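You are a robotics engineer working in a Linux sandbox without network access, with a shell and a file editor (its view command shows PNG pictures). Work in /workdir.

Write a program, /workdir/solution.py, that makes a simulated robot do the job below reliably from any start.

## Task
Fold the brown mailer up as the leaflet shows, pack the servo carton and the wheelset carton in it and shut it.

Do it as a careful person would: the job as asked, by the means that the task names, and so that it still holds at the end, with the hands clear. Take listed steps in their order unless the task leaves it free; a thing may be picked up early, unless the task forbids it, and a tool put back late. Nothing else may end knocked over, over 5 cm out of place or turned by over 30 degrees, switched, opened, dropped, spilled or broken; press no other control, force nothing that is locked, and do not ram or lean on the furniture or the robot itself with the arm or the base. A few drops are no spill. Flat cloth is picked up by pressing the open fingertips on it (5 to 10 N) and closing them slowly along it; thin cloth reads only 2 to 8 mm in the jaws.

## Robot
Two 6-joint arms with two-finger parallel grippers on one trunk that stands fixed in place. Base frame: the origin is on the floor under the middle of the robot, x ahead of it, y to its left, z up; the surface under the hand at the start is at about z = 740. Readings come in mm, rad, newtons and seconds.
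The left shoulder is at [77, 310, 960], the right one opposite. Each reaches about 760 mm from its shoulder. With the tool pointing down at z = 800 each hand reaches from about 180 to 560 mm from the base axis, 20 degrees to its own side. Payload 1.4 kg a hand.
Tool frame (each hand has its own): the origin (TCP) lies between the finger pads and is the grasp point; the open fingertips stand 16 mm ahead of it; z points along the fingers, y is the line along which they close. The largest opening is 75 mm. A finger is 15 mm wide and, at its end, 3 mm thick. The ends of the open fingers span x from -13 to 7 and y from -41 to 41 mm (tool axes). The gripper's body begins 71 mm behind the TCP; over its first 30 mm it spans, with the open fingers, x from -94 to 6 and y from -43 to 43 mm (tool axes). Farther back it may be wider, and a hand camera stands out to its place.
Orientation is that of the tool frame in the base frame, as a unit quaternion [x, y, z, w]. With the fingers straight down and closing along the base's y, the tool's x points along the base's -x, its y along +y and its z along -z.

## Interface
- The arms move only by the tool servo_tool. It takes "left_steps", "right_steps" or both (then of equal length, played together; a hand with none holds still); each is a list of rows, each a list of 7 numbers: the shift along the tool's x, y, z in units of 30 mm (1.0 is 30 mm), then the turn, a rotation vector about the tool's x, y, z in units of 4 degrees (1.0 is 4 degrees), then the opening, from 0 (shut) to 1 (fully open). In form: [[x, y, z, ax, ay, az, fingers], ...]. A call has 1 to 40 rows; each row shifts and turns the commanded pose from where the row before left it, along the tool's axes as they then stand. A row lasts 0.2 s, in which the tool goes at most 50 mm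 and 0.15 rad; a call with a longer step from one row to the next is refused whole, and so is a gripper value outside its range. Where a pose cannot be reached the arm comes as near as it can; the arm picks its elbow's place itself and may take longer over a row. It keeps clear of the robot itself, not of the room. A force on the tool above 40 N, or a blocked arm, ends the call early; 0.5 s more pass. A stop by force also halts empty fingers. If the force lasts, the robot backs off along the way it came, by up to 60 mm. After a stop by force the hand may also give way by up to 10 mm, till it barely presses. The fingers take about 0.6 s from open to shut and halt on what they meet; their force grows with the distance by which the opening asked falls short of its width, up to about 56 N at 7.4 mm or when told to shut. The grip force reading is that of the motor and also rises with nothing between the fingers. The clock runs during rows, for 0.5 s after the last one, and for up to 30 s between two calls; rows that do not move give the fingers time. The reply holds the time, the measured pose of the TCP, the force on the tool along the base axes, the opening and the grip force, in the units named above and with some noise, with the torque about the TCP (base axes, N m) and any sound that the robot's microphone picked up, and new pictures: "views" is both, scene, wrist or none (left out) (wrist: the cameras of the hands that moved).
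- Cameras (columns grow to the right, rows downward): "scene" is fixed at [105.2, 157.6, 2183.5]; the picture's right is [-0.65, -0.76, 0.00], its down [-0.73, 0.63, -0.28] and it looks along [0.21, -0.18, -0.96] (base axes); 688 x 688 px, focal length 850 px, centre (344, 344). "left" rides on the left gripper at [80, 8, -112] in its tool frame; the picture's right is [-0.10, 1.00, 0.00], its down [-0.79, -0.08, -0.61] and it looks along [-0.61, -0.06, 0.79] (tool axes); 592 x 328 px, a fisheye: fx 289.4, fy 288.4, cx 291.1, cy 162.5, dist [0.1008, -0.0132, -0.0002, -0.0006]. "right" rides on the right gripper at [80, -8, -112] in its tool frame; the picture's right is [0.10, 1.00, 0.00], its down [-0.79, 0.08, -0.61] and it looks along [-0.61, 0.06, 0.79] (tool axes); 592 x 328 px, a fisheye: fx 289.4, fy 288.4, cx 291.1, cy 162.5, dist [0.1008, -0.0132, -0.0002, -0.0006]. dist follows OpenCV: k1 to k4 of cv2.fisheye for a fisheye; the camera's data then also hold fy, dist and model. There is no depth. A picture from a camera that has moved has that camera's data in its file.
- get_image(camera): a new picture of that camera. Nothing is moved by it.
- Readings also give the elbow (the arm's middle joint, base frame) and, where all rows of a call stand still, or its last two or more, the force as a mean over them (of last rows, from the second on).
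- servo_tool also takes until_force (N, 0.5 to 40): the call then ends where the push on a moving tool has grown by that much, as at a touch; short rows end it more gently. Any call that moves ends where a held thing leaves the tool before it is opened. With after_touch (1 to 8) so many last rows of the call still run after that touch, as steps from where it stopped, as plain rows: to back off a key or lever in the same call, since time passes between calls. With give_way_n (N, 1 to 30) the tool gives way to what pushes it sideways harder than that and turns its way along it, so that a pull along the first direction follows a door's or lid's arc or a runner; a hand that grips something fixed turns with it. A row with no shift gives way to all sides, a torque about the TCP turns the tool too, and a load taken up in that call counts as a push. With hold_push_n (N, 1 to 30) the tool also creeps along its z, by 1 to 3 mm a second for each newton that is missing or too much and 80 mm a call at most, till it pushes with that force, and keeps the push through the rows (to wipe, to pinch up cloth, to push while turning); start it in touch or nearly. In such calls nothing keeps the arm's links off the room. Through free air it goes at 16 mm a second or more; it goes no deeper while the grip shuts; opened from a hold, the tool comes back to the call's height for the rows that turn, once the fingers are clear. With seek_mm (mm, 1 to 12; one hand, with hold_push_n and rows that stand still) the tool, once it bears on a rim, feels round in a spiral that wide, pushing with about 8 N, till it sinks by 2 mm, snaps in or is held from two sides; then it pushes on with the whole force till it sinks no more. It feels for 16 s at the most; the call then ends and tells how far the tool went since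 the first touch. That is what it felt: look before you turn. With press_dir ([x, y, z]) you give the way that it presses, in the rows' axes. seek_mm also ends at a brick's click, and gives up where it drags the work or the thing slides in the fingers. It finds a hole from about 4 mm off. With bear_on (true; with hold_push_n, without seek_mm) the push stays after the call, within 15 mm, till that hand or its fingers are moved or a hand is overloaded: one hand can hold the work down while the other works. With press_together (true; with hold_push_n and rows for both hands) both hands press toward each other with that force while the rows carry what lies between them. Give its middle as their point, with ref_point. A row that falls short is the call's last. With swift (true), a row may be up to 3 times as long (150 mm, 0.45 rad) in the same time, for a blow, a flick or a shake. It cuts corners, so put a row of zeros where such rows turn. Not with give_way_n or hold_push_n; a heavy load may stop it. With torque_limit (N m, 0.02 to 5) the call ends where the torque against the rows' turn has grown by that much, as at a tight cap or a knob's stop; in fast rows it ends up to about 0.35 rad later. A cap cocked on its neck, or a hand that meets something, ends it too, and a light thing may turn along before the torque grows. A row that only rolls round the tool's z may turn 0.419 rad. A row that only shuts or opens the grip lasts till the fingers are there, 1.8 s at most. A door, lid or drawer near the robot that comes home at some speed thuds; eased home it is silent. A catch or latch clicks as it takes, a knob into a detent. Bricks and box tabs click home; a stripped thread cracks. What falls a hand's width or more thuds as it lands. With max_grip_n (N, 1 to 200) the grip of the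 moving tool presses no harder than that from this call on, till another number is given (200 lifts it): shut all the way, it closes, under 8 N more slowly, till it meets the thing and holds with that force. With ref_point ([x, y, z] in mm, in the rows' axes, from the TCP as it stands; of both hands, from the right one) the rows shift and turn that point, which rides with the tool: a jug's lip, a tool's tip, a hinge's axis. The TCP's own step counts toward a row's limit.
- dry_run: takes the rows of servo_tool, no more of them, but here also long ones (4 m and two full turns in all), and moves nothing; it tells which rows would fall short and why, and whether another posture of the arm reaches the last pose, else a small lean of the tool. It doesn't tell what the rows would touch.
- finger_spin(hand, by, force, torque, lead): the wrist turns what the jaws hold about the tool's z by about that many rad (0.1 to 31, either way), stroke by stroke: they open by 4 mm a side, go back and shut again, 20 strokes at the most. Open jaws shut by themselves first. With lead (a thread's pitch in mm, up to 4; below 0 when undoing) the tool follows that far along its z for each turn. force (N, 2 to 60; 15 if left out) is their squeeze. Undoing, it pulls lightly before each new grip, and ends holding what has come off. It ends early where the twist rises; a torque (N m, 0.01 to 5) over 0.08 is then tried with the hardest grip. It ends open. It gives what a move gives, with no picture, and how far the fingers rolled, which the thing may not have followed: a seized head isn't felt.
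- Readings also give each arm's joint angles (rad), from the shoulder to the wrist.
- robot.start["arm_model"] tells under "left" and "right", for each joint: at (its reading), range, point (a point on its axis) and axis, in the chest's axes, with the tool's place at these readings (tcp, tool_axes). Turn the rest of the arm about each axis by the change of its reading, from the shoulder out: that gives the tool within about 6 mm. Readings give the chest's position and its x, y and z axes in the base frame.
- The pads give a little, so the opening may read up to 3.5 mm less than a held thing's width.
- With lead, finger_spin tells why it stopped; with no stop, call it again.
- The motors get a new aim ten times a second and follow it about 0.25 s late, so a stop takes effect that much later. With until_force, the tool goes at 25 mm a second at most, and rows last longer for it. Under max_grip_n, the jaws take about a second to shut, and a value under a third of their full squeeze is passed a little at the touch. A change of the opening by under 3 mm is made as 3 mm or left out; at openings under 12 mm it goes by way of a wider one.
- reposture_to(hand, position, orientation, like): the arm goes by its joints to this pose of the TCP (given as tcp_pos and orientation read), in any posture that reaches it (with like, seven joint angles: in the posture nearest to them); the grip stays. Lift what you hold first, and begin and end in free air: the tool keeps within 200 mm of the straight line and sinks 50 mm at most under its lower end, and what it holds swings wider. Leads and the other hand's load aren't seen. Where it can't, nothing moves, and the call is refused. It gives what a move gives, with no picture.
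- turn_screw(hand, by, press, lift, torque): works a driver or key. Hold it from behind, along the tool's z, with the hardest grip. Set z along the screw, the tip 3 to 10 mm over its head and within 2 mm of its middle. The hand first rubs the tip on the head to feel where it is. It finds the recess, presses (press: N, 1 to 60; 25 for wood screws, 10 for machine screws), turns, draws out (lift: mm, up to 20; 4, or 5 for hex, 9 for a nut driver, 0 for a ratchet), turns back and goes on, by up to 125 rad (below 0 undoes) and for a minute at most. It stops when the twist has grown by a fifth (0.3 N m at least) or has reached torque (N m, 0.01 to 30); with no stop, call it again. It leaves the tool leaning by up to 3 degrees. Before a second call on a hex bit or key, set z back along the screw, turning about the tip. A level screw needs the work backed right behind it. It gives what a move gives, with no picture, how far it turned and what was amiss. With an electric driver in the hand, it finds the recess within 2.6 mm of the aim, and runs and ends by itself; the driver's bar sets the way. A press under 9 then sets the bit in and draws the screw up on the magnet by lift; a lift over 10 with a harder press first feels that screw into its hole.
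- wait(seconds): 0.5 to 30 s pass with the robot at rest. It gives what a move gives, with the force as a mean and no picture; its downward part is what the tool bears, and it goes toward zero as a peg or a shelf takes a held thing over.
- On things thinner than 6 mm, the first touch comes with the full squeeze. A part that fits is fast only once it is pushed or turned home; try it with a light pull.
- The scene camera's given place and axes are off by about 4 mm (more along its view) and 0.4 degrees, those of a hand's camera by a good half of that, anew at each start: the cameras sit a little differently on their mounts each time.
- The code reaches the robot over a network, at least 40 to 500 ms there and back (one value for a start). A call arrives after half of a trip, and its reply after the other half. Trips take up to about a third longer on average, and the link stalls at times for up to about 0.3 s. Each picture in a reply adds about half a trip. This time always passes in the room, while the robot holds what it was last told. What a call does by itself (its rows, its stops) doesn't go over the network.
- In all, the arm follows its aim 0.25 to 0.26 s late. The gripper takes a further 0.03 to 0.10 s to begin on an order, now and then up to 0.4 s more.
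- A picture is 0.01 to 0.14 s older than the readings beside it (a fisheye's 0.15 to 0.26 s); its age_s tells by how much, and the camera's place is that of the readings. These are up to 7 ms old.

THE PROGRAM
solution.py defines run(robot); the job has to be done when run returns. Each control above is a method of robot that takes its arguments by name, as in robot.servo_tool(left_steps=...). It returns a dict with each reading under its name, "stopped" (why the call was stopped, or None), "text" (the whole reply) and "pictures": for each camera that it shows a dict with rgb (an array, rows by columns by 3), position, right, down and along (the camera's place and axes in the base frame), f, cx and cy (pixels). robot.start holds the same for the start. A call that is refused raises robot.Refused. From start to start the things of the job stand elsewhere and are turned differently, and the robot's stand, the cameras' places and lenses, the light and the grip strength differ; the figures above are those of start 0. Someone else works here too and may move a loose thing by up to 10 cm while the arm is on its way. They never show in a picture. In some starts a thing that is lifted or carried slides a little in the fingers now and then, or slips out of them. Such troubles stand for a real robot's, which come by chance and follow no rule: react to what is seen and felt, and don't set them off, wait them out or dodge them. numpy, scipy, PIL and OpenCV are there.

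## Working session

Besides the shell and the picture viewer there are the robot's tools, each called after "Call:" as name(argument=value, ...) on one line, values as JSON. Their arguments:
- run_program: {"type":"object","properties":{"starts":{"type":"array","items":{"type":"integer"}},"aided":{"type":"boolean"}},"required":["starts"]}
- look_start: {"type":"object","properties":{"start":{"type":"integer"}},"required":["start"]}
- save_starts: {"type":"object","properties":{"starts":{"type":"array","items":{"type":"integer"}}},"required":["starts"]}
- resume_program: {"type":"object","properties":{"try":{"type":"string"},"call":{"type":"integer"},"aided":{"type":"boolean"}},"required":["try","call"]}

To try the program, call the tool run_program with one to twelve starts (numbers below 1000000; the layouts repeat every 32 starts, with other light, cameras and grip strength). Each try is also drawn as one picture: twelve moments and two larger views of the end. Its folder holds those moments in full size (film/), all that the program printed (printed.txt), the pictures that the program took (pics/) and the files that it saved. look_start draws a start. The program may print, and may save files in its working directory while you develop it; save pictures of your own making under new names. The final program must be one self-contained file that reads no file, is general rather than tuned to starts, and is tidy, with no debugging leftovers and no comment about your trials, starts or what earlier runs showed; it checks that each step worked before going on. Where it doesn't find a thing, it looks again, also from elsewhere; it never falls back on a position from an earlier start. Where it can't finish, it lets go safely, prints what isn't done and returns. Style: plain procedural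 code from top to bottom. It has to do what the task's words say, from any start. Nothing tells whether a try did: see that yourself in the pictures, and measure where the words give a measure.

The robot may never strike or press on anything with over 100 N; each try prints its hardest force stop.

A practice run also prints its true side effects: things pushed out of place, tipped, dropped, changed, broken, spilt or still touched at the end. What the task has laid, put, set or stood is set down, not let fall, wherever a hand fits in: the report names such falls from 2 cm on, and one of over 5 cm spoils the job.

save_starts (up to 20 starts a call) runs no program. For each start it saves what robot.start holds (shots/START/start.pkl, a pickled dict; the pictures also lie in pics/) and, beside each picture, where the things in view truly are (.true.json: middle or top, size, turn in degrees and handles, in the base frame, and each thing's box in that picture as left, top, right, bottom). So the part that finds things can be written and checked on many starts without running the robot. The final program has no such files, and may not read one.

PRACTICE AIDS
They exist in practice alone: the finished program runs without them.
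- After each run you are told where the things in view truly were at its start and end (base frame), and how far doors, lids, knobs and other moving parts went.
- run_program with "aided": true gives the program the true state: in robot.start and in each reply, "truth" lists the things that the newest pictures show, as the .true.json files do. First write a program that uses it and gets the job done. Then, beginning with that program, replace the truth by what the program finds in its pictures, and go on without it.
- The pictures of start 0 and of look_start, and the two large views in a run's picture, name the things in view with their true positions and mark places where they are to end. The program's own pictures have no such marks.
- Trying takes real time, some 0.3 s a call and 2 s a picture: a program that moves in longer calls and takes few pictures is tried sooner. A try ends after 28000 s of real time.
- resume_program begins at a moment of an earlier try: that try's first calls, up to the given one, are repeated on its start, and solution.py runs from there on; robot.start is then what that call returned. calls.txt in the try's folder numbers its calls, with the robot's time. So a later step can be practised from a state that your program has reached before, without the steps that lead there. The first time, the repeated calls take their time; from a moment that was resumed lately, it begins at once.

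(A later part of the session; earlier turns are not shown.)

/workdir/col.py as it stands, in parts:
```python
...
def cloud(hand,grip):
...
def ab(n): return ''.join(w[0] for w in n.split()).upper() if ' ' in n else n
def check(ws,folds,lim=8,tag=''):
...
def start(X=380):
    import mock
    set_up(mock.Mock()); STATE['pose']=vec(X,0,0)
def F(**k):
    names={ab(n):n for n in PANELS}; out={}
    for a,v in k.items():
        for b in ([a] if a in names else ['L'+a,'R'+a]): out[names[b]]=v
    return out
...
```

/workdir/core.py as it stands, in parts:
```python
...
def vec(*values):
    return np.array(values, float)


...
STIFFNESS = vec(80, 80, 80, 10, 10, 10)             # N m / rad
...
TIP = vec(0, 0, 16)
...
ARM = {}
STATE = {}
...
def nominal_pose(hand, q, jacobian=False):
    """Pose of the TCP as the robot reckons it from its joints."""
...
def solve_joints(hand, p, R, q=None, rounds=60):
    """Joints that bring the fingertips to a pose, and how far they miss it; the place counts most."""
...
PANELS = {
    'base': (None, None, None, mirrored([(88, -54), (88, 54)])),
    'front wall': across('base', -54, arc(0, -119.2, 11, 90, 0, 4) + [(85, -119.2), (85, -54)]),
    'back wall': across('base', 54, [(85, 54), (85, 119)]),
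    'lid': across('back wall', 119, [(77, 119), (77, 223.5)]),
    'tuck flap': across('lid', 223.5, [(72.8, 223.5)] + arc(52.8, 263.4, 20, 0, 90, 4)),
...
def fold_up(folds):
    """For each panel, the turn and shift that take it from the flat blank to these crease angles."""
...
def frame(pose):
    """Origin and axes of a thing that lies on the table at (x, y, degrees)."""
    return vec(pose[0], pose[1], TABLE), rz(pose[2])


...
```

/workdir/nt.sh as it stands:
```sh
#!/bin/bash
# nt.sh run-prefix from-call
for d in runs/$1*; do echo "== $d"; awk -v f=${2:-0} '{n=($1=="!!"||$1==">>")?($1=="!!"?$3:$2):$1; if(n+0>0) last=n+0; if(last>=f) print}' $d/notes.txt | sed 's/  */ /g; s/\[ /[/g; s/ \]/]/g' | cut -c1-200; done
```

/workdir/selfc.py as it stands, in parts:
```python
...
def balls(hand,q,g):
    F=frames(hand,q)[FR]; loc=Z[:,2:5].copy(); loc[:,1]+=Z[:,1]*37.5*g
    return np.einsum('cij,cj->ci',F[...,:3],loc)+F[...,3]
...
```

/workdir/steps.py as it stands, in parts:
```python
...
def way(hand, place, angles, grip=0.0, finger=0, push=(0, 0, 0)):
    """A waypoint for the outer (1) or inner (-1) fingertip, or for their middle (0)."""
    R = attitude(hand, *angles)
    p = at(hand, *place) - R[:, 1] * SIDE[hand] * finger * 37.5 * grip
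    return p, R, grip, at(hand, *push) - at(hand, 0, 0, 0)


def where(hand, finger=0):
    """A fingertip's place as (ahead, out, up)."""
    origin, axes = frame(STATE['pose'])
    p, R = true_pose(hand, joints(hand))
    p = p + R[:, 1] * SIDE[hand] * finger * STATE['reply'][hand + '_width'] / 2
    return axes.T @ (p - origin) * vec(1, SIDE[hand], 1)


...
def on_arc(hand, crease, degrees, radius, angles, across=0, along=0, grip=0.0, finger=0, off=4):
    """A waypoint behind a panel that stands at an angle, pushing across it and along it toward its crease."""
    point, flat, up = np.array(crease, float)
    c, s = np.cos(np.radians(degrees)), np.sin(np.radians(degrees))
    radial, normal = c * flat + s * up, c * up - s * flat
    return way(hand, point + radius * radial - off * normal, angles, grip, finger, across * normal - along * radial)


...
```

Call:
run_program(starts=[2,15,10], aided=true)

```text
start 2: the program ran to its end; ended at 141 s after 70 calls; force stops 0; side effects: swap box is still touched; picture: runs/024_start2/film.png
truly, at the start (base frame, mm): brown mailer middle [355.0, 48.0, 741.0], turned -126.0 degrees; servo carton middle [379.0, 344.0, 750.0], turned -70.0 degrees; brown mailer inside top [359.0, 45.0, 743.0], turned -126.0 degrees; wheelset carton middle [441.0, -266.0, 749.0], turned 87.0 degrees; brown mailer right back ear middle [360.0, -90.0, 741.0], turned to 0.0 degrees (shut 90.0, open 0.0); brown mailer right outer wall middle [284.0, -50.0, 741.0], turned to -0.0 degrees (shut 90.0, open 0.0); brown mailer right wall top middle [263.0, -79.0, 741.0], turned to 0.0 degrees (shut 90.0, open 0.0); brown mailer right inner wall middle [243.0, -108.0, 741.0], turned to 0.0 degrees (shut 90.0, open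 0.0); brown mailer back wall middle [426.0, -3.0, 741.0], turned to -0.0 degrees (shut 90.0, open 0.0); brown mailer right lid wing middle [435.0, -135.0, 741.0], turned to 0.0 degrees (shut 90.0, open 0.0); brown mailer right front ear middle [223.0, 9.0, 741.0], turned to -0.0 degrees (shut 90.0, open 0.0); brown mailer lid middle [494.0, -53.0, 741.0], turned to -0.0 degrees (shut 90.0, open 0.0); brown mailer front wall middle [286.0, 98.0, 741.0], turned to 0.0 degrees (shut 90.0, open 0.0); brown mailer left back ear middle [488.0, 86.0, 741.0], turned to 0.0 degrees (shut 90.0, open 0.0); brown mailer tuck flap middle [560.0, -101.0, 741.0], turned to -0.0 degrees (shut 90.0, open 0.0); brown mailer left outer wall middle [426.0, 146.0, 741.0], turned to -0.0 degrees (shut 90.0, open 0.0)
truly, at the end (base frame, mm): brown mailer middle [420.0, 48.0, 741.0], turned -162.0 degrees; servo carton middle [379.0, 344.0, 750.0], turned -70.0 degrees; brown mailer inside top [421.0, 44.0, 743.0], turned -162.0 degrees; wheelset carton middle [433.0, -278.0, 749.0], turned 91.0 degrees; brown mailer back wall middle [447.0, -34.0, 742.0], turned to 0.0 degrees (shut 90.0, open 0.0); brown mailer left back ear middle [550.0, 1.0, 742.0], turned to 0.1 degrees (shut 90.0, open 0.0); brown mailer front wall middle [393.0, 130.0, 742.0], turned to -0.0 degrees (shut 90.0, open 0.0); brown mailer left outer wall middle [535.0, 86.0, 742.0], turned to 0.3 degrees (shut 90.0, open 0.0); brown mailer lid middle [473.0, -115.0, 742.0], turned to -0.0 degrees (shut 90.0, open 0.0); brown mailer right back ear middle [343.0, -67.0, 742.0], turned to 0.0 degrees (shut 90.0, open 0.0); brown mailer left front ear middle [497.0, 163.0, 742.0], turned to 0.1 degrees (shut 90.0,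 open 0.0); brown mailer right outer wall middle [305.0, 10.0, 742.0], turned to 0.3 degrees (shut 90.0, open 0.0); brown mailer left wall top middle [569.0, 97.0, 742.0], turned to -0.1 degrees (shut 90.0, open 0.0); brown mailer left lid wing middle [569.0, -83.0, 742.0], turned to 0.0 degrees (shut 90.0, open 0.0); brown mailer right front ear middle [290.0, 95.0, 742.0], turned to 0.1 degrees (shut 90.0, open 0.0); brown mailer right lid wing middle [377.0, -147.0, 742.0], turned to 0.0 degrees (shut 90.0, open 0.0)
truly, parts that move: brown mailer right back ear turns from 90 (shut) to 0 (open) degrees: 0 at the start, 0 to 0 on the way, 0 at the end; brown mailer right outer wall turns from 90 (shut) to 0 (open) degrees: -0 at the start, -0 to 0.3 on the way, 0.3 at the end; brown mailer right wall top turns from 90 (shut) to 0 (open) degrees: 0 at the start, 0 to 0 on the way, -0 at the end; brown mailer right inner wall turns from 90 (shut) to 0 (open) degrees: 0 at the start, 0 to 0 on the way, -0 at the end; brown mailer back wall turns from 90 (shut) to 0 (open) degrees: -0 at the start, -0 to 1.8 on the way, 0 at the end; brown mailer right lid wing turns from 90 (shut) to 0 (open) degrees: 0 at the start, 0 to 0 on the way, 0 at the end; brown mailer right front ear turns from 90 (shut) to 0 (open) degrees: -0 at the start, -0 to 0.2 on the way, 0.1 at the end; brown mailer lid turns from 90 (shut) to 0 (open) degrees: -0 at the start, -0.3 to -0 on the way, -0 at the end

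start 15: the program ran to its end; ended at 150 s after 78 calls; force stops 1, the hardest at 40 N; side effects: swap box is still touched; picture: runs/024_start15/film.png
truly, at the start (base frame, mm): brown mailer middle [466.0, -48.0, 741.0], turned -102.0 degrees; servo carton middle [497.0, 254.0, 750.0], turned 159.0 degrees; brown mailer inside top [470.0, -49.0, 743.0], turned -102.0 degrees; wheelset carton middle [537.0, -374.0, 749.0], turned 172.0 degrees; brown mailer left front ear middle [407.0, 76.0, 741.0], turned to -0.0 degrees (shut 90.0, open 0.0); brown mailer front wall middle [382.0, -30.0, 741.0], turned to 0.0 degrees (shut 90.0, open 0.0); brown mailer left outer wall middle [492.0, 70.0, 741.0], turned to -0.0 degrees (shut 90.0, open 0.0); brown mailer left wall top middle [500.0, 105.0, 741.0], turned to 0.0 degrees (shut 90.0, open 0.0); brown mailer left inner wall middle [508.0, 139.0, 741.0], turned to 0.0 degrees (shut 90.0, open 0.0); brown mailer right front ear middle [360.0, -136.0, 741.0], turned to -0.0 degrees (shut 90.0, open 0.0); brown mailer left back ear middle [573.0, 40.0, 741.0], turned to 0.0 degrees (shut 90.0, open 0.0); brown mailer back wall middle [551.0, -67.0, 741.0], turned to -0.0 degrees (shut 90.0, open 0.0); brown mailer right outer wall middle [440.0, -167.0, 741.0], turned to -0.0 degrees (shut 90.0, open 0.0); brown mailer right inner wall middle [425.0, -236.0, 741.0], turned to 0.0 degrees (shut 90.0, open 0.0); brown mailer right wall top middle [433.0, -202.0, 741.0], turned to 0.0 degrees (shut 90.0, open 0.0); brown mailer right back ear middle [526.0, -173.0, 741.0], turned to 0.0 degrees (shut 90.0, open 0.0)
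truly, at the end (base frame, mm): brown mailer middle [422.0, 49.0, 741.0], turned -161.0 degrees; servo carton middle [497.0, 254.0, 750.0], turned 159.0 degrees; brown mailer inside top [424.0, 45.0, 743.0], turned -161.0 degrees; wheelset carton middle [537.0, -374.0, 749.0], turned 172.0 degrees; brown mailer back wall middle [451.0, -33.0, 741.0], turned to -0.0 degrees (shut 90.0, open 0.0); brown mailer left back ear middle [553.0, 4.0, 742.0], turned to 0.0 degrees (shut 90.0, open 0.0); brown mailer front wall middle [394.0, 130.0, 742.0], turned to 0.1 degrees (shut 90.0, open 0.0); brown mailer left outer wall middle [536.0, 89.0, 742.0], turned to 0.3 degrees (shut 90.0, open 0.0); brown mailer left front ear middle [497.0, 165.0, 742.0], turned to 0.0 degrees (shut 90.0, open 0.0); brown mailer lid middle [479.0, -113.0, 742.0], turned to 0.0 degrees (shut 90.0, open 0.0); brown mailer left wall top middle [570.0, 101.0, 742.0], turned to -0.0 degrees (shut 90.0, open 0.0); brown mailer right back ear middle [347.0, -67.0, 742.0], turned to 0.0 degrees (shut 90.0, open 0.0); brown mailer left lid wing middle [574.0, -80.0, 742.0], turned to 0.0 degrees (shut 90.0, open 0.0); brown mailer right outer wall middle [308.0, 9.0, 742.0], turned to 0.0 degrees (shut 90.0, open 0.0); brown mailer right front ear middle [291.0, 94.0, 742.0], turned to 0.0 degrees (shut 90.0, open 0.0); brown mailer left inner wall middle [604.0, 112.0, 742.0], turned to -0.0 degrees (shut 90.0, open 0.0)
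truly, parts that move: brown mailer left front ear turns from 90 (shut) to 0 (open) degrees: -0 at the start, -0 to -0 on the way, 0 at the end; brown mailer front wall turns from 90 (shut) to 0 (open) degrees: 0 at the start, 0 to 11.9 on the way, 0.1 at the end; brown mailer left outer wall turns from 90 (shut) to 0 (open) degrees: -0 at the start, -0 to 0.3 on the way, 0.3 at the end; brown mailer left wall top turns from 90 (shut) to 0 (open) degrees: 0 at the start, 0 to 0 on the way, -0 at the end; brown mailer left inner wall turns from 90 (shut) to 0 (open) degrees: 0 at the start, 0 to 0 on the way, -0 at the end; brown mailer right front ear turns from 90 (shut) to 0 (open) degrees: -0 at the start, -0 to 0.1 on the way, 0 at the end; brown mailer left back ear turns from 90 (shut) to 0 (open) degrees: 0 at the start, 0 to 0 on the way, 0 at the end; brown mailer back wall turns from 90 (shut) to 0 (open) degrees: -0 at the start, -0 to 1.4 on the way, -0 at the end

start 10: the program ran to its end; ended at 151 s after 70 calls; force stops 0; side effects: swap box is still touched; picture: runs/024_start10/film.png
truly, at the start (base frame, mm): brown mailer middle [396.0, -86.0, 741.0], turned -64.0 degrees; servo carton middle [446.0, 223.0, 750.0], turned -5.0 degrees; brown mailer inside top [399.0, -84.0, 743.0], turned -64.0 degrees; wheelset carton middle [441.0, -359.0, 749.0], turned 142.0 degrees; brown mailer left wall top middle [327.0, 55.0, 741.0], turned to 0.0 degrees (shut 90.0, open 0.0); brown mailer left inner wall middle [311.0, 87.0, 741.0], turned to 0.0 degrees (shut 90.0, open 0.0); brown mailer left front ear middle [271.0, -25.0, 741.0], turned to -0.0 degrees (shut 90.0, open 0.0); brown mailer left outer wall middle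 [342.0, 23.0, 741.0], turned to -0.0 degrees (shut 90.0, open 0.0); brown mailer right front ear middle [367.0, -221.0, 741.0], turned to -0.0 degrees (shut 90.0, open 0.0); brown mailer left back ear middle [424.0, 49.0, 741.0], turned to 0.0 degrees (shut 90.0, open 0.0); brown mailer front wall middle [318.0, -124.0, 741.0], turned to 0.0 degrees (shut 90.0, open 0.0); brown mailer right outer wall middle [449.0, -195.0, 741.0], turned to -0.0 degrees (shut 90.0, open 0.0); brown mailer right wall top middle [464.0, -227.0, 741.0], turned to 0.0 degrees (shut 90.0, open 0.0); brown mailer right inner wall middle [480.0, -258.0, 741.0], turned to 0.0 degrees (shut 90.0, open 0.0); brown mailer back wall middle [473.0, -48.0, 741.0], turned to -0.0 degrees (shut 90.0, open 0.0); brown mailer left lid wing middle [505.0, 80.0, 741.0], turned to 0.0 degrees (shut 90.0, open 0.0)
truly, at the end (base frame, mm): brown mailer middle [420.0, -47.0, 741.0], turned -18.0 degrees; servo carton middle [402.0, 249.0, 750.0], turned -27.0 degrees; brown mailer inside top [421.0, -43.0, 743.0], turned -18.0 degrees; wheelset carton middle [441.0, -359.0, 749.0], turned 142.0 degrees; brown mailer back wall middle [446.0, 36.0, 741.0], turned to -0.0 degrees (shut 90.0, open 0.0); brown mailer right back ear middle [549.0, 1.0, 742.0], turned to 0.1 degrees (shut 90.0, open 0.0); brown mailer front wall middle [394.0, -129.0, 742.0], turned to 0.2 degrees (shut 90.0, open 0.0); brown mailer right outer wall middle [535.0, -84.0, 742.0], turned to 0.1 degrees (shut 90.0, open 0.0); brown mailer lid middle [472.0, 116.0, 742.0], turned to 0.1 degrees (shut 90.0, open 0.0); brown mailer right front ear middle [498.0, -161.0, 742.0], turned to -0.0 degrees (shut 90.0, open 0.0); brown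 mailer right wall top middle [569.0, -95.0, 742.0], turned to -0.0 degrees (shut 90.0, open 0.0); brown mailer left back ear middle [342.0, 67.0, 742.0], turned to 0.0 degrees (shut 90.0, open 0.0); brown mailer right lid wing middle [568.0, 86.0, 742.0], turned to 0.0 degrees (shut 90.0, open 0.0); brown mailer left outer wall middle [304.0, -10.0, 742.0], turned to 0.3 degrees (shut 90.0, open 0.0); brown mailer left front ear middle [290.0, -95.0, 742.0], turned to -0.0 degrees (shut 90.0, open 0.0); brown mailer right inner wall middle [603.0, -105.0, 742.0], turned to -0.0 degrees (shut 90.0, open 0.0)
truly, parts that move: brown mailer left wall top turns from 90 (shut) to 0 (open) degrees: 0 at the start, 0 to 0 on the way, -0 at the end; brown mailer left inner wall turns from 90 (shut) to 0 (open) degrees: 0 at the start, 0 to 0 on the way, -0 at the end; brown mailer left front ear turns from 90 (shut) to 0 (open) degrees: -0 at the start, -0 to -0 on the way, -0 at the end; brown mailer left outer wall turns from 90 (shut) to 0 (open) degrees: -0 at the start, -0 to 0.3 on the way, 0.3 at the end; brown mailer right front ear turns from 90 (shut) to 0 (open) degrees: -0 at the start, -0 to -0 on the way, -0 at the end; brown mailer left back ear turns from 90 (shut) to 0 (open) degrees: 0 at the start, 0 to 0 on the way, 0 at the end; brown mailer front wall turns from 90 (shut) to 0 (open) degrees: 0 at the start, 0 to 14.8 on the way, 0.2 at the end; brown mailer right outer wall turns from 90 (shut) to 0 (open) degrees: -0 at the start, -0 to 0.2 on the way, 0.1 at the end
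```

```bash
cd /workdir; ./nt.sh 024 15 | grep -v '^short\| down ' | cut -c1-140
```

```text
== runs/024_start10
15 68 [396. -86. 26.] 
edge 268.0
24 84 dragged [409. -58. 56.] 
31 92 dragged [415. -52. 67.] 
38 101 dragged [417. -53. 72.] 
43 111 hold l [37.3 -23.8 -3.9] F [1.1 5.2 16.4] f [0.1 0. -14.6]
44 111 held [416. -53. 72.] 
47 117 edge r [-116.5 23.8 -2.7] F [-9.5 -4.2 6.3] f [6.6 0.6 -1.5] [417. -53. 72.] 
48 118 peel 12 polar 9 61 r [-114.1 25.2 5.8] F [-6.4 -1.7 -5.2] f [6.3 -0. 4.4] [418. -51. 72.] FW=6.9
49 120 peel 24 polar 65 39 r [-70.7 38.4 32.] F [-1.6 -0.7 -2.8] f [0.3 -0.5 1.4] [419. -49. 72.] 
50 121 peel 36 polar 76 45 r [-64.8 35.1 40.4] F [-0.4 -0.6 -2.7] f [-0. -0.2 1.] [419. -49. 72.] 
51 122 peel 48 polar 84 51 r [-59. 32.8 47.1] F [-0.7 -0.6 -2.2] f [-0.1 -0.1 0.3] [419. -49. 72.] 
52 124 off r [-135.4 24.1 68.1] F [3.5 5. -1.] f [-0.3 0.1 1.7] [419. -49. 72.] 
53 124 held [419. -49. 72.] 
56 130 edge r [-116.2 23. -2.3] F [-7.6 -2.6 3.9] f [6.7 0.5 -1.8] [419. -49. 72.] 
57 131 peel 12 polar 10 62 r [-114.7 24.2 8.6] F [-7.1 -1.3 -4.7] f [6.5 0. 4.3] [419. -49. 72.] FW=8.5
58 133 peel 24 polar 73 39 r [-65.5 37.2 34.3] F [-1.4 -1. -2.7] f [0.4 0.1 1.9] [419. -48. 72.] 
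59 134 peel 36 polar 82 44 r [-59.8 39.1 40.7] F [-1.6 -0.4 -2.6] f [0.2 -0.5 0.7] [419. -48. 72.] 
60 135 peel 48 polar 91 51 r [-53.3 36.6 48.8] F [-2.7 -2.9 -0.4] f [-0.1 -0.4 -0.2] [419. -48. 72.] 
61 137 off r [-133.4 22.7 69.9] F [4. 4.1 -1.4] f [-0.2 0.7 1.4] [419. -48. 72.] 
62 137 held [419. -48. 72.] 
65 143 edge r [-116.8 21.7 -2.9] F [-10.8 -4.2 9.6] f [8.8 0.8 -5.6] [419. -48. 72.] 
66 145 peel 12 polar 9 62 r [-114.9 22.7 6.6] F [-10.1 -1.4 -4.6] f [8.3 0.2 2.7] [419. -48. 72.] FW=7.3
67 146 peel 24 polar 16 62 r [-113.6 22.6 13.6] F [-10.2 -0.1 -5.] f [8.1 -0.4 2.] [420. -48. 72.] BW=0.3 FW=13.0
68 148 peel 36 polar 22 63 r [-112.5 22.7 20.] F [-10.7 -0.6 -4.6] f [8.3 -0.6 1.4] [420. -47. 72.] BW=1.7 FW=14.8
69 149 peel 48 polar 81 54 r [-62.1 31.2 49.6] F [-0.3 0.1 -2.1] f [0.2 0.3 2.1] [420. -47. 72.] LOW=0.3
70 151 off r [-134.1 24.3 69.4] F [1.7 4.4 -2.] f [-0.5 0.2 1.1] [420. -47. 72.] LOW=0.3
== runs/024_start15
15 67 [466. -48. -12.] 
edge 318.0
24 81 dragged [425. 27. -45.] 
32 91 dragged [425. 48. -62.] 
39 99 dragged [421. 53. -68.] 
46 106 dragged [419. 53. -70.] 
51 116 hold r [37.3 -24.2 -1.1] F [-0.5 0.1 15.6] f [0.3 0.2 -13.8]
52 116 held [419. 53. -70.] 
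55 121 edge l [-117.8 24. -2.2] F [-10. -5.4 6.6] f [6.8 0.4 -2.] [419. 53. -70.] 
56 122 peel 12 polar 12 59 l [-112. 27. 8.7] F [-5.5 -0.5 -4.5] f [5.7 -0.3 4.9] [422. 49. -71.] FW=6.2
57 123 peel 24 polar 64 38 l [-70.5 38.7 31.3] F [0.3 -1. -3.] f [-0.4 -0.7 3.3] [422. 49. -71.] 
58 124 peel 36 polar 76 45 l [-64.8 36. 40.9] F [-0.5 -0.5 -3.4] f [-0.4 -0.4 2.] [422. 49. -71.] 
59 125 peel 48 polar 84 51 l [-59. 33.8 47.6] F [-1.7 -0.6 -3.] f [-0.3 -0.3 0.2] [422. 49. -71.] 
60 127 off l [-137.2 24.9 68.7] F [2.9 3.4 -1.9] f [0.2 -0.2 -0.3] [422. 49. -71.] 
61 127 held [422. 49. -71.] 
64 132 edge l [-118.3 24.8 -1.4] F [-8.7 -2.9 5.4] f [7. 0.1 -3.] [422. 49. -71.] 
65 133 peel 12 polar 9 63 l [-116.5 25.7 8.] F [-7.9 -1.1 -4.3] f [7. -0.1 2.9] [422. 49. -71.] FW=7.9
66 134 peel 24 polar 17 64 l [-115. 25.8 16.7] F [-8.9 -0.7 -4.7] f [7.4 -0.4 2.1] [422. 49. -71.] BW=1.4 FW=11.9
!! stopped 67 stopped in row 2 (right hand): the force on the tool passed its limit at 40
67 135 peel 36 polar 41 50 l [-92. 35. 31.] F [0.7 0.1 2.4] f [0. 0. 0.] [422. 49. -71.] LOW=0.3
68 136 peel 48 polar 58 41 l [-76. 28.2 32.8] F [-5.5 -4.9 -0.1] f [2. -0.2 5.3] [422. 49. -71.] LOW=0.3
69 138 off l [-154.3 18.1 59.2] F [4.1 4.8 -0.1] f [2.6 0.3 4.2] [422. 49. -71.] LOW=0.3
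70 138 held [422. 49. -71.] LOW=0.3
73 144 edge l [-149.3 12.5 -2.9] F [-15.3 -4.2 18.9] f [15.8 -0.1 -15.9] [422. 49. -71.] LOW=0.3
74 145 peel 12 polar 24 38 l [-88.5 24.9 11.8] F [-0.9 -0.2 -2.8] f [2.7 0.6 3.9] [422. 49. -71.] LOW=0.3
75 146 peel 24 polar 42 39 l [-82.6 28.8 22.3] F [-2.4 0.8 -2.8] f [2.5 -0.1 1.9] [422. 49. -71.] LOW=0.3
76 147 peel 36 polar 51 41 l [-79.9 23.7 27.9] F [-0.8 -1.2 -3.2] f [2.2 0.3 1.4] [422. 49. -71.] LOW=0.3
77 148 peel 48 polar 54 43 l [-78.9 20.9 30.7] F [0.1 -1.3 -2.8] f [2. 0.1 1.4] [422. 49. -71.] LOW=0.3
78 150 off l [-152.1 19.5 59.7] F [2.9 4.8 -0.7] f [3.3 0.3 -0.3] [422. 49. -71.] LOW=0.3
== runs/024_start2
15 64 [355. 48. -36.] 
edge 224.0
24 79 dragged [407. 48. -59.] 
31 87 dragged [415. 50. -68.] 
38 95 dragged [417. 51. -71.] 
43 105 hold r [40. -20.1 -2.8] F [0.1 2.8 17.3] f [-0.2 0.3 -14.7]
44 105 held [417. 51. -71.] 
47 110 edge l [-117.9 23.9 -2.9] F [-10.2 -5.1 6.3] f [7.1 0.4 -3.5] [417. 51. -71.] 
48 112 peel 12 polar 22 47 l [-97.7 31.5 14.3] F [-1.1 -0.5 -4.8] f [4.9 0.1 -0.2] [419. 49. -72.] 
49 113 peel 24 polar 66 40 l [-70.3 39.7 32.2] F [-1.8 -0.4 -2.4] f [0.5 -0.6 0.4] [419. 49. -72.] 
50 114 peel 36 polar 78 46 l [-63.8 37.8 41.5] F [-0.6 0.2 -3.] f [-0. -0.5 0.2] [419. 49. -72.] 
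51 115 peel 48 polar 84 51 l [-59. 35.1 47.] F [-1.7 -0.7 -4.] f [-0.2 -0.5 -0.6] [419. 49. -72.] 
52 117 off l [-137. 23.7 67.2] F [3.8 3.7 -0.7] f [-0.3 -0.3 0.5] [419. 49. -72.] 
53 117 held [419. 49. -72.] 
56 122 edge l [-117.6 25.7 -2.3] F [-9.5 -3.6 5.8] f [7. 0. -3.7] [419. 49. -72.] 
57 124 peel 12 polar 9 64 l [-116.8 25.9 7.2] F [-7.4 -1.7 -4.6] f [7.1 -0.2 2.1] [419. 49. -72.] FW=7.9
58 125 peel 24 polar 18 63 l [-114. 26.5 16.9] F [-4.7 0.2 -4.1] f [7.3 -0.4 1.7] [419. 49. -72.] BW=0.7 FW=8.1 LOW=0.4 lid=-0.3 ROW=0.3
59 126 peel 36 polar 80 42 l [-61.5 39.4 38.2] F [-1. -0.3 -2.4] f [-0. -0.7 1.2] [419. 49. -72.] LOW=0.3 ROW=0.3
60 127 peel 48 polar 89 49 l [-55.1 37.9 46.] F [-1.5 -1.5 -1.5] f [-0.2 -0.8 0.] [419. 49. -72.] LOW=0.3 ROW=0.3
61 129 off l [-137.1 25.6 68.2] F [4. 4.5 -1.7] f [0.1 -0.2 0.4] [419. 49. -72.] LOW=0.3 ROW=0.3
62 129 held [419. 49. -72.] LOW=0.3 ROW=0.3
65 134 edge l [-117.7 20.9 -3.3] F [-9.4 -2.6 9.] f [8.5 0.8 -4.8] [420. 48. -72.] 
66 136 peel 12 polar 9 63 l [-116.1 22.9 6.2] F [-9. -1.9 -4.] f [8.5 0.2 2.3] [420. 48. -72.] FW=7.3
67 137 peel 24 polar 18 63 l [-114.5 22.6 15.4] F [-8.9 -1.1 -4.2] f [8.9 -0.3 0.1] [420. 48. -72.] BW=1.8 FW=10.7
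68 138 peel 36 polar 77 48 l [-64.6 34.8 42.7] F [-1.1 -1.1 -4.] f [0.1 -0.6 -0.2] [420. 48. -72.] LOW=0.3 ROW=0.3
69 139 peel 48 polar 83 51 l [-60.5 33.1 47.] F [-1.5 0.5 -3.2] f [-0.3 -0.5 -0.4] [420. 48. -72.] LOW=0.3 ROW=0.3
70 141 off l [-136.2 25.1 69.6] F [2.1 3.6 -1.9] f [0.4 -0.3 -1.] [420. 48. -72.] LOW=0.3 ROW=0.3
```

```bash
cd /workdir; cat > t.py <<'E'
from col import *
from steps import way,on_arc
start()
C=(54,0,1.5),(1,0,0),(0,0,1)
for pose in ((390,50,-75),(390,50,-90)):
  STATE['pose']=vec(*pose)
  for hl in ((0,35,0),):
    H=way('left',(0,180,0),hl,1)
    for th,A,v in ((10,(60,0,90),-10),(50,(70,0,90),-10),(90,(60,0,90),-10),(115,(50,0,90),-10),(142,(35,0,90),-10),(142,(35,20,90),-10),(142,(35,20,70),-10)):
        w=on_arc('right',((54,v,1.5),)+C[1:],th,150,A)
        check({'left':H,'right':w},F(FW=84,BW=th,lid=6),tag=f'{pose[2]} {th} {A}')
E
python3 t.py | cut -c1-230
```

```text
-75 10 (60, 0, 90) l[16, 61, 67, 32, 60, -54] outer-tip:LIW0,T-5 outer:LIW7 inner-tip:LOW0,T-5 inner:LFE6,LOW7 | r[2, 74, 55, 72, 32, -25] outer-tip:lid8 outer:lid6,TF0 inner-tip:lid3,TF8 inner:lid0,TF0 body:TF6 | gap197 tool/tool
-75 50 (70, 0, 90) l[16, 61, 67, 32, 60, -54] outer-tip:LIW0,T-5 outer:LIW7 inner-tip:LOW0,T-5 inner:LFE6,LOW7 | r[6, 66, 58, 79, 22, -24]  | gap155 tool/tip
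-75 90 (60, 0, 90) l[16, 61, 67, 32, 60, -54] outer-tip:LIW0,T-5 outer:LIW7 inner-tip:LOW0,T-5 inner:LFE6,LOW7 | r[20, 48, 75, 50, 30, 9]  | gap98 tool/tip
-75 115 (50, 0, 90) l[16, 61, 67, 32, 60, -54] outer-tip:LIW0,T-5 outer:LIW7 inner-tip:LOW0,T-5 inner:LFE6,LOW7,LLW0 body:LLW1 | r[29, 48, 72, 43, 42, 22]  | gap57 l4/tool
-75 142 (35, 0, 90) l[16, 61, 67, 32, 60, -54] outer-tip:LIW0,T-5 outer:LIW7 inner-tip:LOW0,T-5 inner:LFE6,LOW7,LLW0 body:LLW0 | r[39, 57, 58, 49, 59, 29]  | gap14 l4/tool
-75 142 (35, 20, 90) l[16, 61, 67, 32, 60, -54] outer-tip:LIW0,T-5 outer:LIW7 inner-tip:LOW0,T-5 inner:LFE6,LOW7,LLW0 body:LLW0 | r[43, 38, 94, 13, 71, 40]  | gap40 l4/tool
-75 142 (35, 20, 70) l[16, 61, 67, 32, 60, -54] outer-tip:LIW0,T-5 outer:LIW7 inner-tip:LOW0,T-5 inner:LFE6,LOW7,LLW0 body:LLW0 | r[46, 33, 103, 5, 86, 59] outer-tip:lid7 inner-tip:lid7 | gap58 l4/tool
-90 10 (60, 0, 90) l[20, 75, 38, 54, 57, -67] outer-tip:LIW0,T-5 outer:LIW7 inner-tip:LOW0,T-5 inner:LFE6,LOW7 | r[-2, 52, 103, 28, 30, -3] outer-tip:lid8 outer:lid6,TF0 inner-tip:lid3,TF8 inner:lid0,TF0 body:TF6 | gap197 tool/too
-90 50 (70, 0, 90) l[20, 75, 38, 54, 57, -67] outer-tip:LIW0,T-5 outer:LIW7 inner-tip:LOW0,T-5 inner:LFE6,LOW7 | r[4, 40, 108, 22, 20, 11]  | gap155 tool/tip
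-90 90 (60, 0, 90) l[20, 75, 38, 54, 57, -67] outer-tip:LIW0,T-5 outer:LIW7 inner-tip:LOW0,T-5 inner:LFE6,LOW7 | r[19, 32, 105, 13, 35, 35]  | gap98 tool/tip
-90 115 (50, 0, 90) l[20, 75, 38, 54, 57, -67] outer-tip:LIW0,T-5 outer:LIW7 inner-tip:LOW0,T-5 inner:LFE6,LOW7,LLW0 body:LLW1 | r[29, 37, 94, 20, 48, 41]  | gap54 l4/tool
-90 142 (35, 0, 90) l[20, 75, 38, 54, 57, -67] outer-tip:LIW0,T-5 outer:LIW7 inner-tip:LOW0,T-5 inner:LFE6,LOW7,LLW0 body:LLW0 | r[39, 50, 72, 35, 63, 44]  | gap10 l5/tool
-90 142 (35, 20, 90) l[20, 75, 38, 54, 57, -67] outer-tip:LIW0,T-5 outer:LIW7 inner-tip:LOW0,T-5 inner:LFE6,LOW7,LLW0 body:LLW0 | r[44, 36, 97, 8, 81, 53]  | gap39 fore/tool
-90 142 (35, 20, 70) l[20, 75, 38, 54, 57, -67] outer-tip:LIW0,T-5 outer:LIW7 inner-tip:LOW0,T-5 inner:LFE6,LOW7,LLW0 body:LLW0 | r[48, 33, 102, 5, 97, 72] outer-tip:lid7 inner-tip:lid7 | gap56 fore/tool
```

```bash
cd /workdir; cat > plan.py <<'E'
"""Offline search for attitudes with good clearances."""
from col import *
from steps import way,on_arc
NAMES=list(PANELS); AB=[ab(n) for n in NAMES]
MAPS=[]
for n in NAMES:
    m=np.ones((700,700),'u1'); cv2.fillPoly(m,[np.int32(np.round(PANELS[n][3][:,::-1]+350))],0); MAPS.append(cv2.distanceTransform(m,cv2.DIST_L2,5))
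MAPS=np.array(MAPS)
_c={}
def shape(hand,g):
    k=hand,round(g,2)
    if k not in _c:
        P=np.vstack(list(cloud(hand,g).values())); _,i=np.unique(np.round(P/np.where(P[:,2:]>-30,3,11)),axis=0,return_index=True); _c[k]=P[i]-TIP
    return _c[k]
def cost(ws,folds,touch={},want=8,near=22,boxes=()):
    """touch: for each hand, the panels (or T) that its fingertips may touch; name! lets the whole finger touch."""
    o,A=frame(STATE['pose']); placed=fold_up(folds); Rs=np.array([placed[n][0] for n in NAMES]); ts=np.array([placed[n][1] for n in NAMES]); c=0; Q={}
    for h,w in ws.items():
        q,m=solve_joints(h,*w[:2],rounds=25); c+=min(m,60)*3; lim=ARM[h]['limits']
        c+=np.maximum(0,np.radians(9)-np.minimum(q-lim[:,0],lim[:,1]-q)).sum()*100+max(0,.6-q[2])*60+max(0,.3-np.sin(q[4]))*60
        if len(w)>3:
            p,R,axes,points=nominal_pose(h,q,True); q2=q+np.cross(axes,p+R@TIP-points)@w[3]/1000/STIFFNESS
        else: q2=q
        Q[h]=q2; L=shape(h,w[2]); B=selfc.balls(h,q,w[2]); k=selfc.FR>0
        P=(np.vstack([L@w[1].T+w[0],B[k]])-o)@A; rad=np.r_[np.zeros(len(L)),selfc.RAD[k]+6]; back=np.r_[-L[:,2],np.full(k.sum(),200)]
        X=np.einsum('pnj,pjk->pnk',P[None]-ts[:,None],Rs); ij=np.clip(X[...,:2]+350.5,0,699).astype(int)
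        D=np.hypot(MAPS[np.arange(len(NAMES))[:,None],ij[...,0],ij[...,1]],np.maximum(np.abs(X[...,2]-1.5)-1.5,0))-rad
        D=np.vstack([D,P[:,2]-rad]); W=np.full(D.shape,float(want))
        for t in touch.get(h,'').split():
            i=(AB+['T']).index(t.strip('!')); W[i]=np.where(back<(80 if '!' in t else near),-99,np.minimum(want,(back-near)*.25+1))
        v=np.maximum(W-D,0); c+=(v.max(1)+.25*np.sqrt(v.sum(1))).sum()*2
        x=(B[:,0]-selfc.RAD)[(np.abs(B[:,1])<180)&(B[:,2]<1020)]
        if len(x): c+=max(0,175-x.min())
    if len(ws)==2: c+=max(0,25-selfc.gap(Q['left'],ws['left'][2],Q['right'],ws['right'][2])[0])*1.5
    return c
def search(scenes,x0,sig,keep=.02,gens=30,pop=24,seed=0,show=True,**kw):
    """scenes(x) yields (pose, ways, folds, touch)."""
    rng=np.random.default_rng(seed); x0=np.array(x0,float); sig=np.array(sig,float)
    def f(x):
        c=keep*10*(((x-x0)/(sig+1e-9))**2).sum()
        for pose,ws,folds,touch in scenes(x): STATE['pose']=vec(*pose); c+=cost(ws,folds,touch,**kw)
        return c
    m=x0.copy(); s=sig.copy(); best=(f(m),m)
    for g in range(gens):
        X=m+s*rng.standard_normal((pop,len(m))); C=np.array([f(x) for x in X]); i=np.argsort(C)[:pop//4]
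        if C[i[0]]<best[0]: best=C[i[0]],X[i[0]]
        s=.7*s+.3*np.sqrt(((X[i]-m)**2).mean(0))*1.05; m=X[i].mean(0)
    x=best[1].round(); print('best',round(best[0],1),x.astype(int).tolist())
    if show:
        for pose,ws,folds,touch in scenes(x): STATE['pose']=vec(*pose); check(ws,folds,6,'%.0f'%cost(ws,folds,touch,**kw))
    return x
E
cat > t.py <<'E'
from plan import *
import sys
start()
def scenes(x):
    pose=(max(x[0],375),x[1],x[2]); v=min(x[6],60)
    g=.9; c=188-34*abs(np.cos(np.radians(x[5])))*1.0
    H=way('left',(0,min(x[3],150+34*abs(np.cos(np.radians(x[5])))),0),(0,x[4],x[5]),g,0,(0,0,-14))
    for th,r,A in ((10,210,(55,x[7],x[8])),(60,190,(60,x[7],x[8])),(100,140,x[9:12]),(120,130,(x[9:12]+x[12:15])/2),(143,120,x[12:15])):
        w=on_arc('right',((54,-v,1.5),(1,0,0),(0,0,1)),th,r,A,2)
        yield pose,{'left':H,'right':w},F(FW=84,BW=th,lid=3),{'left':'T LOW LIW LWT','right':'lid TF! T'}
search(scenes,[390,50,-60,150,30,70,20,0,60,55,10,80,35,20,80],[15,30,12,10,8,20,15,15,20,10,15,20,10,15,20],seed=int(sys.argv[1]))
E
(timeout 500 python3 t.py 0 | cut -c1-200) & (timeout 500 python3 t.py 1 | cut -c1-200 > /tmp/b.txt); wait; cat /tmp/b.txt
```

```text
best 17.8 [358, -124, -91, 190, 36, 25, 11, 17, 30, 43, 6, 125, 18, 49, 122]
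141 l[36, 92, 5, 60, 59, -56] MISS46 outer-tip:LIW0,T-5 inner-tip:LOW0,T-5 | r[-40, 42, 120, -13, 40, 28] cam:TF3 | gap291 tool/tool
142 l[36, 92, 5, 60, 59, -56] MISS46 outer-tip:LIW0,T-5 inner-tip:LOW0,T-5 | r[-14, -18, 166, -27, 69, 68] outer-tip:TF2 outer:TF0 inner-tip:TF0 inner:TF0 body:TF4 | gap158 tool/tip
161 l[36, 92, 5, 60, 59, -56] MISS46 outer-tip:LIW0,T-5 inner-tip:LOW0,T-5 inner:LLW0 body:LLW0 | r[7, 42, 77, 77, 49, -31] outer-tip:lid4 inner-tip:lid4 | gap50 l4/tool
160 l[36, 92, 5, 60, 59, -56] MISS46 outer-tip:LIW0,T-5 inner-tip:LOW0,T-5 inner:LLW0 body:LLW0 | r[14, 19, 116, 25, 55, -5] outer-tip:lid6 inner-tip:lid5 | gap42 l4/tool
228 l[36, 92, 5, 60, 59, -56] MISS46 outer-tip:LIW0,T-5 inner-tip:LOW0,T-5 inner:LBE3,LLW0 body:LLW2 arm:TF-14 | r[25, 14, 145, -28, 74, 10] outer-tip:lid1 inner-tip:lid1 | gap51 tool/tip
best 22.8 [404, 17, -106, 149, 32, -20, 16, -10, 11, 45, -1, 75, 47, 22, 48]
117 l[46, 93, 4, 49, 85, -9] MISS30 outer-tip:T-4 inner-tip:T-4 inner:LLW0 | r[-45, 52, 96, 21, 35, 20]  | gap251 tool/tip
236 l[46, 93, 4, 49, 85, -9] MISS30 outer-tip:T-4 inner-tip:T-4 body:LLW0 cam:BW0,lid0,LBE4,LLW0 arm:lid-7,TF7,LLW-4 | r[33, -13, 165, -30, 113, 109] outer-tip:TF2 outer:TF3 inner-tip:TF1 inner:TF0 | 
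209 l[46, 93, 4, 49, 85, -9] MISS30 outer-tip:T-4 inner-tip:T-4 cam:BW0,lid0,LLW5 arm:TF-8 | r[24, 18, 121, 2, 65, 64] outer-tip:lid5 inner-tip:lid4 | gap-20 fore/tool
161 l[46, 93, 4, 49, 85, -9] MISS30 outer-tip:T-4 inner-tip:T-4 | r[38, 20, 126, -13, 95, 85] outer-tip:lid1 inner-tip:lid1 | gap-19 fore/tool
157 l[46, 93, 4, 49, 85, -9] MISS30 outer-tip:T-4 inner-tip:T-4 | r[51, 33, 117, -9, 125, 106] outer-tip:lid0 inner-tip:lid0 | gap-8 fore/l5
```

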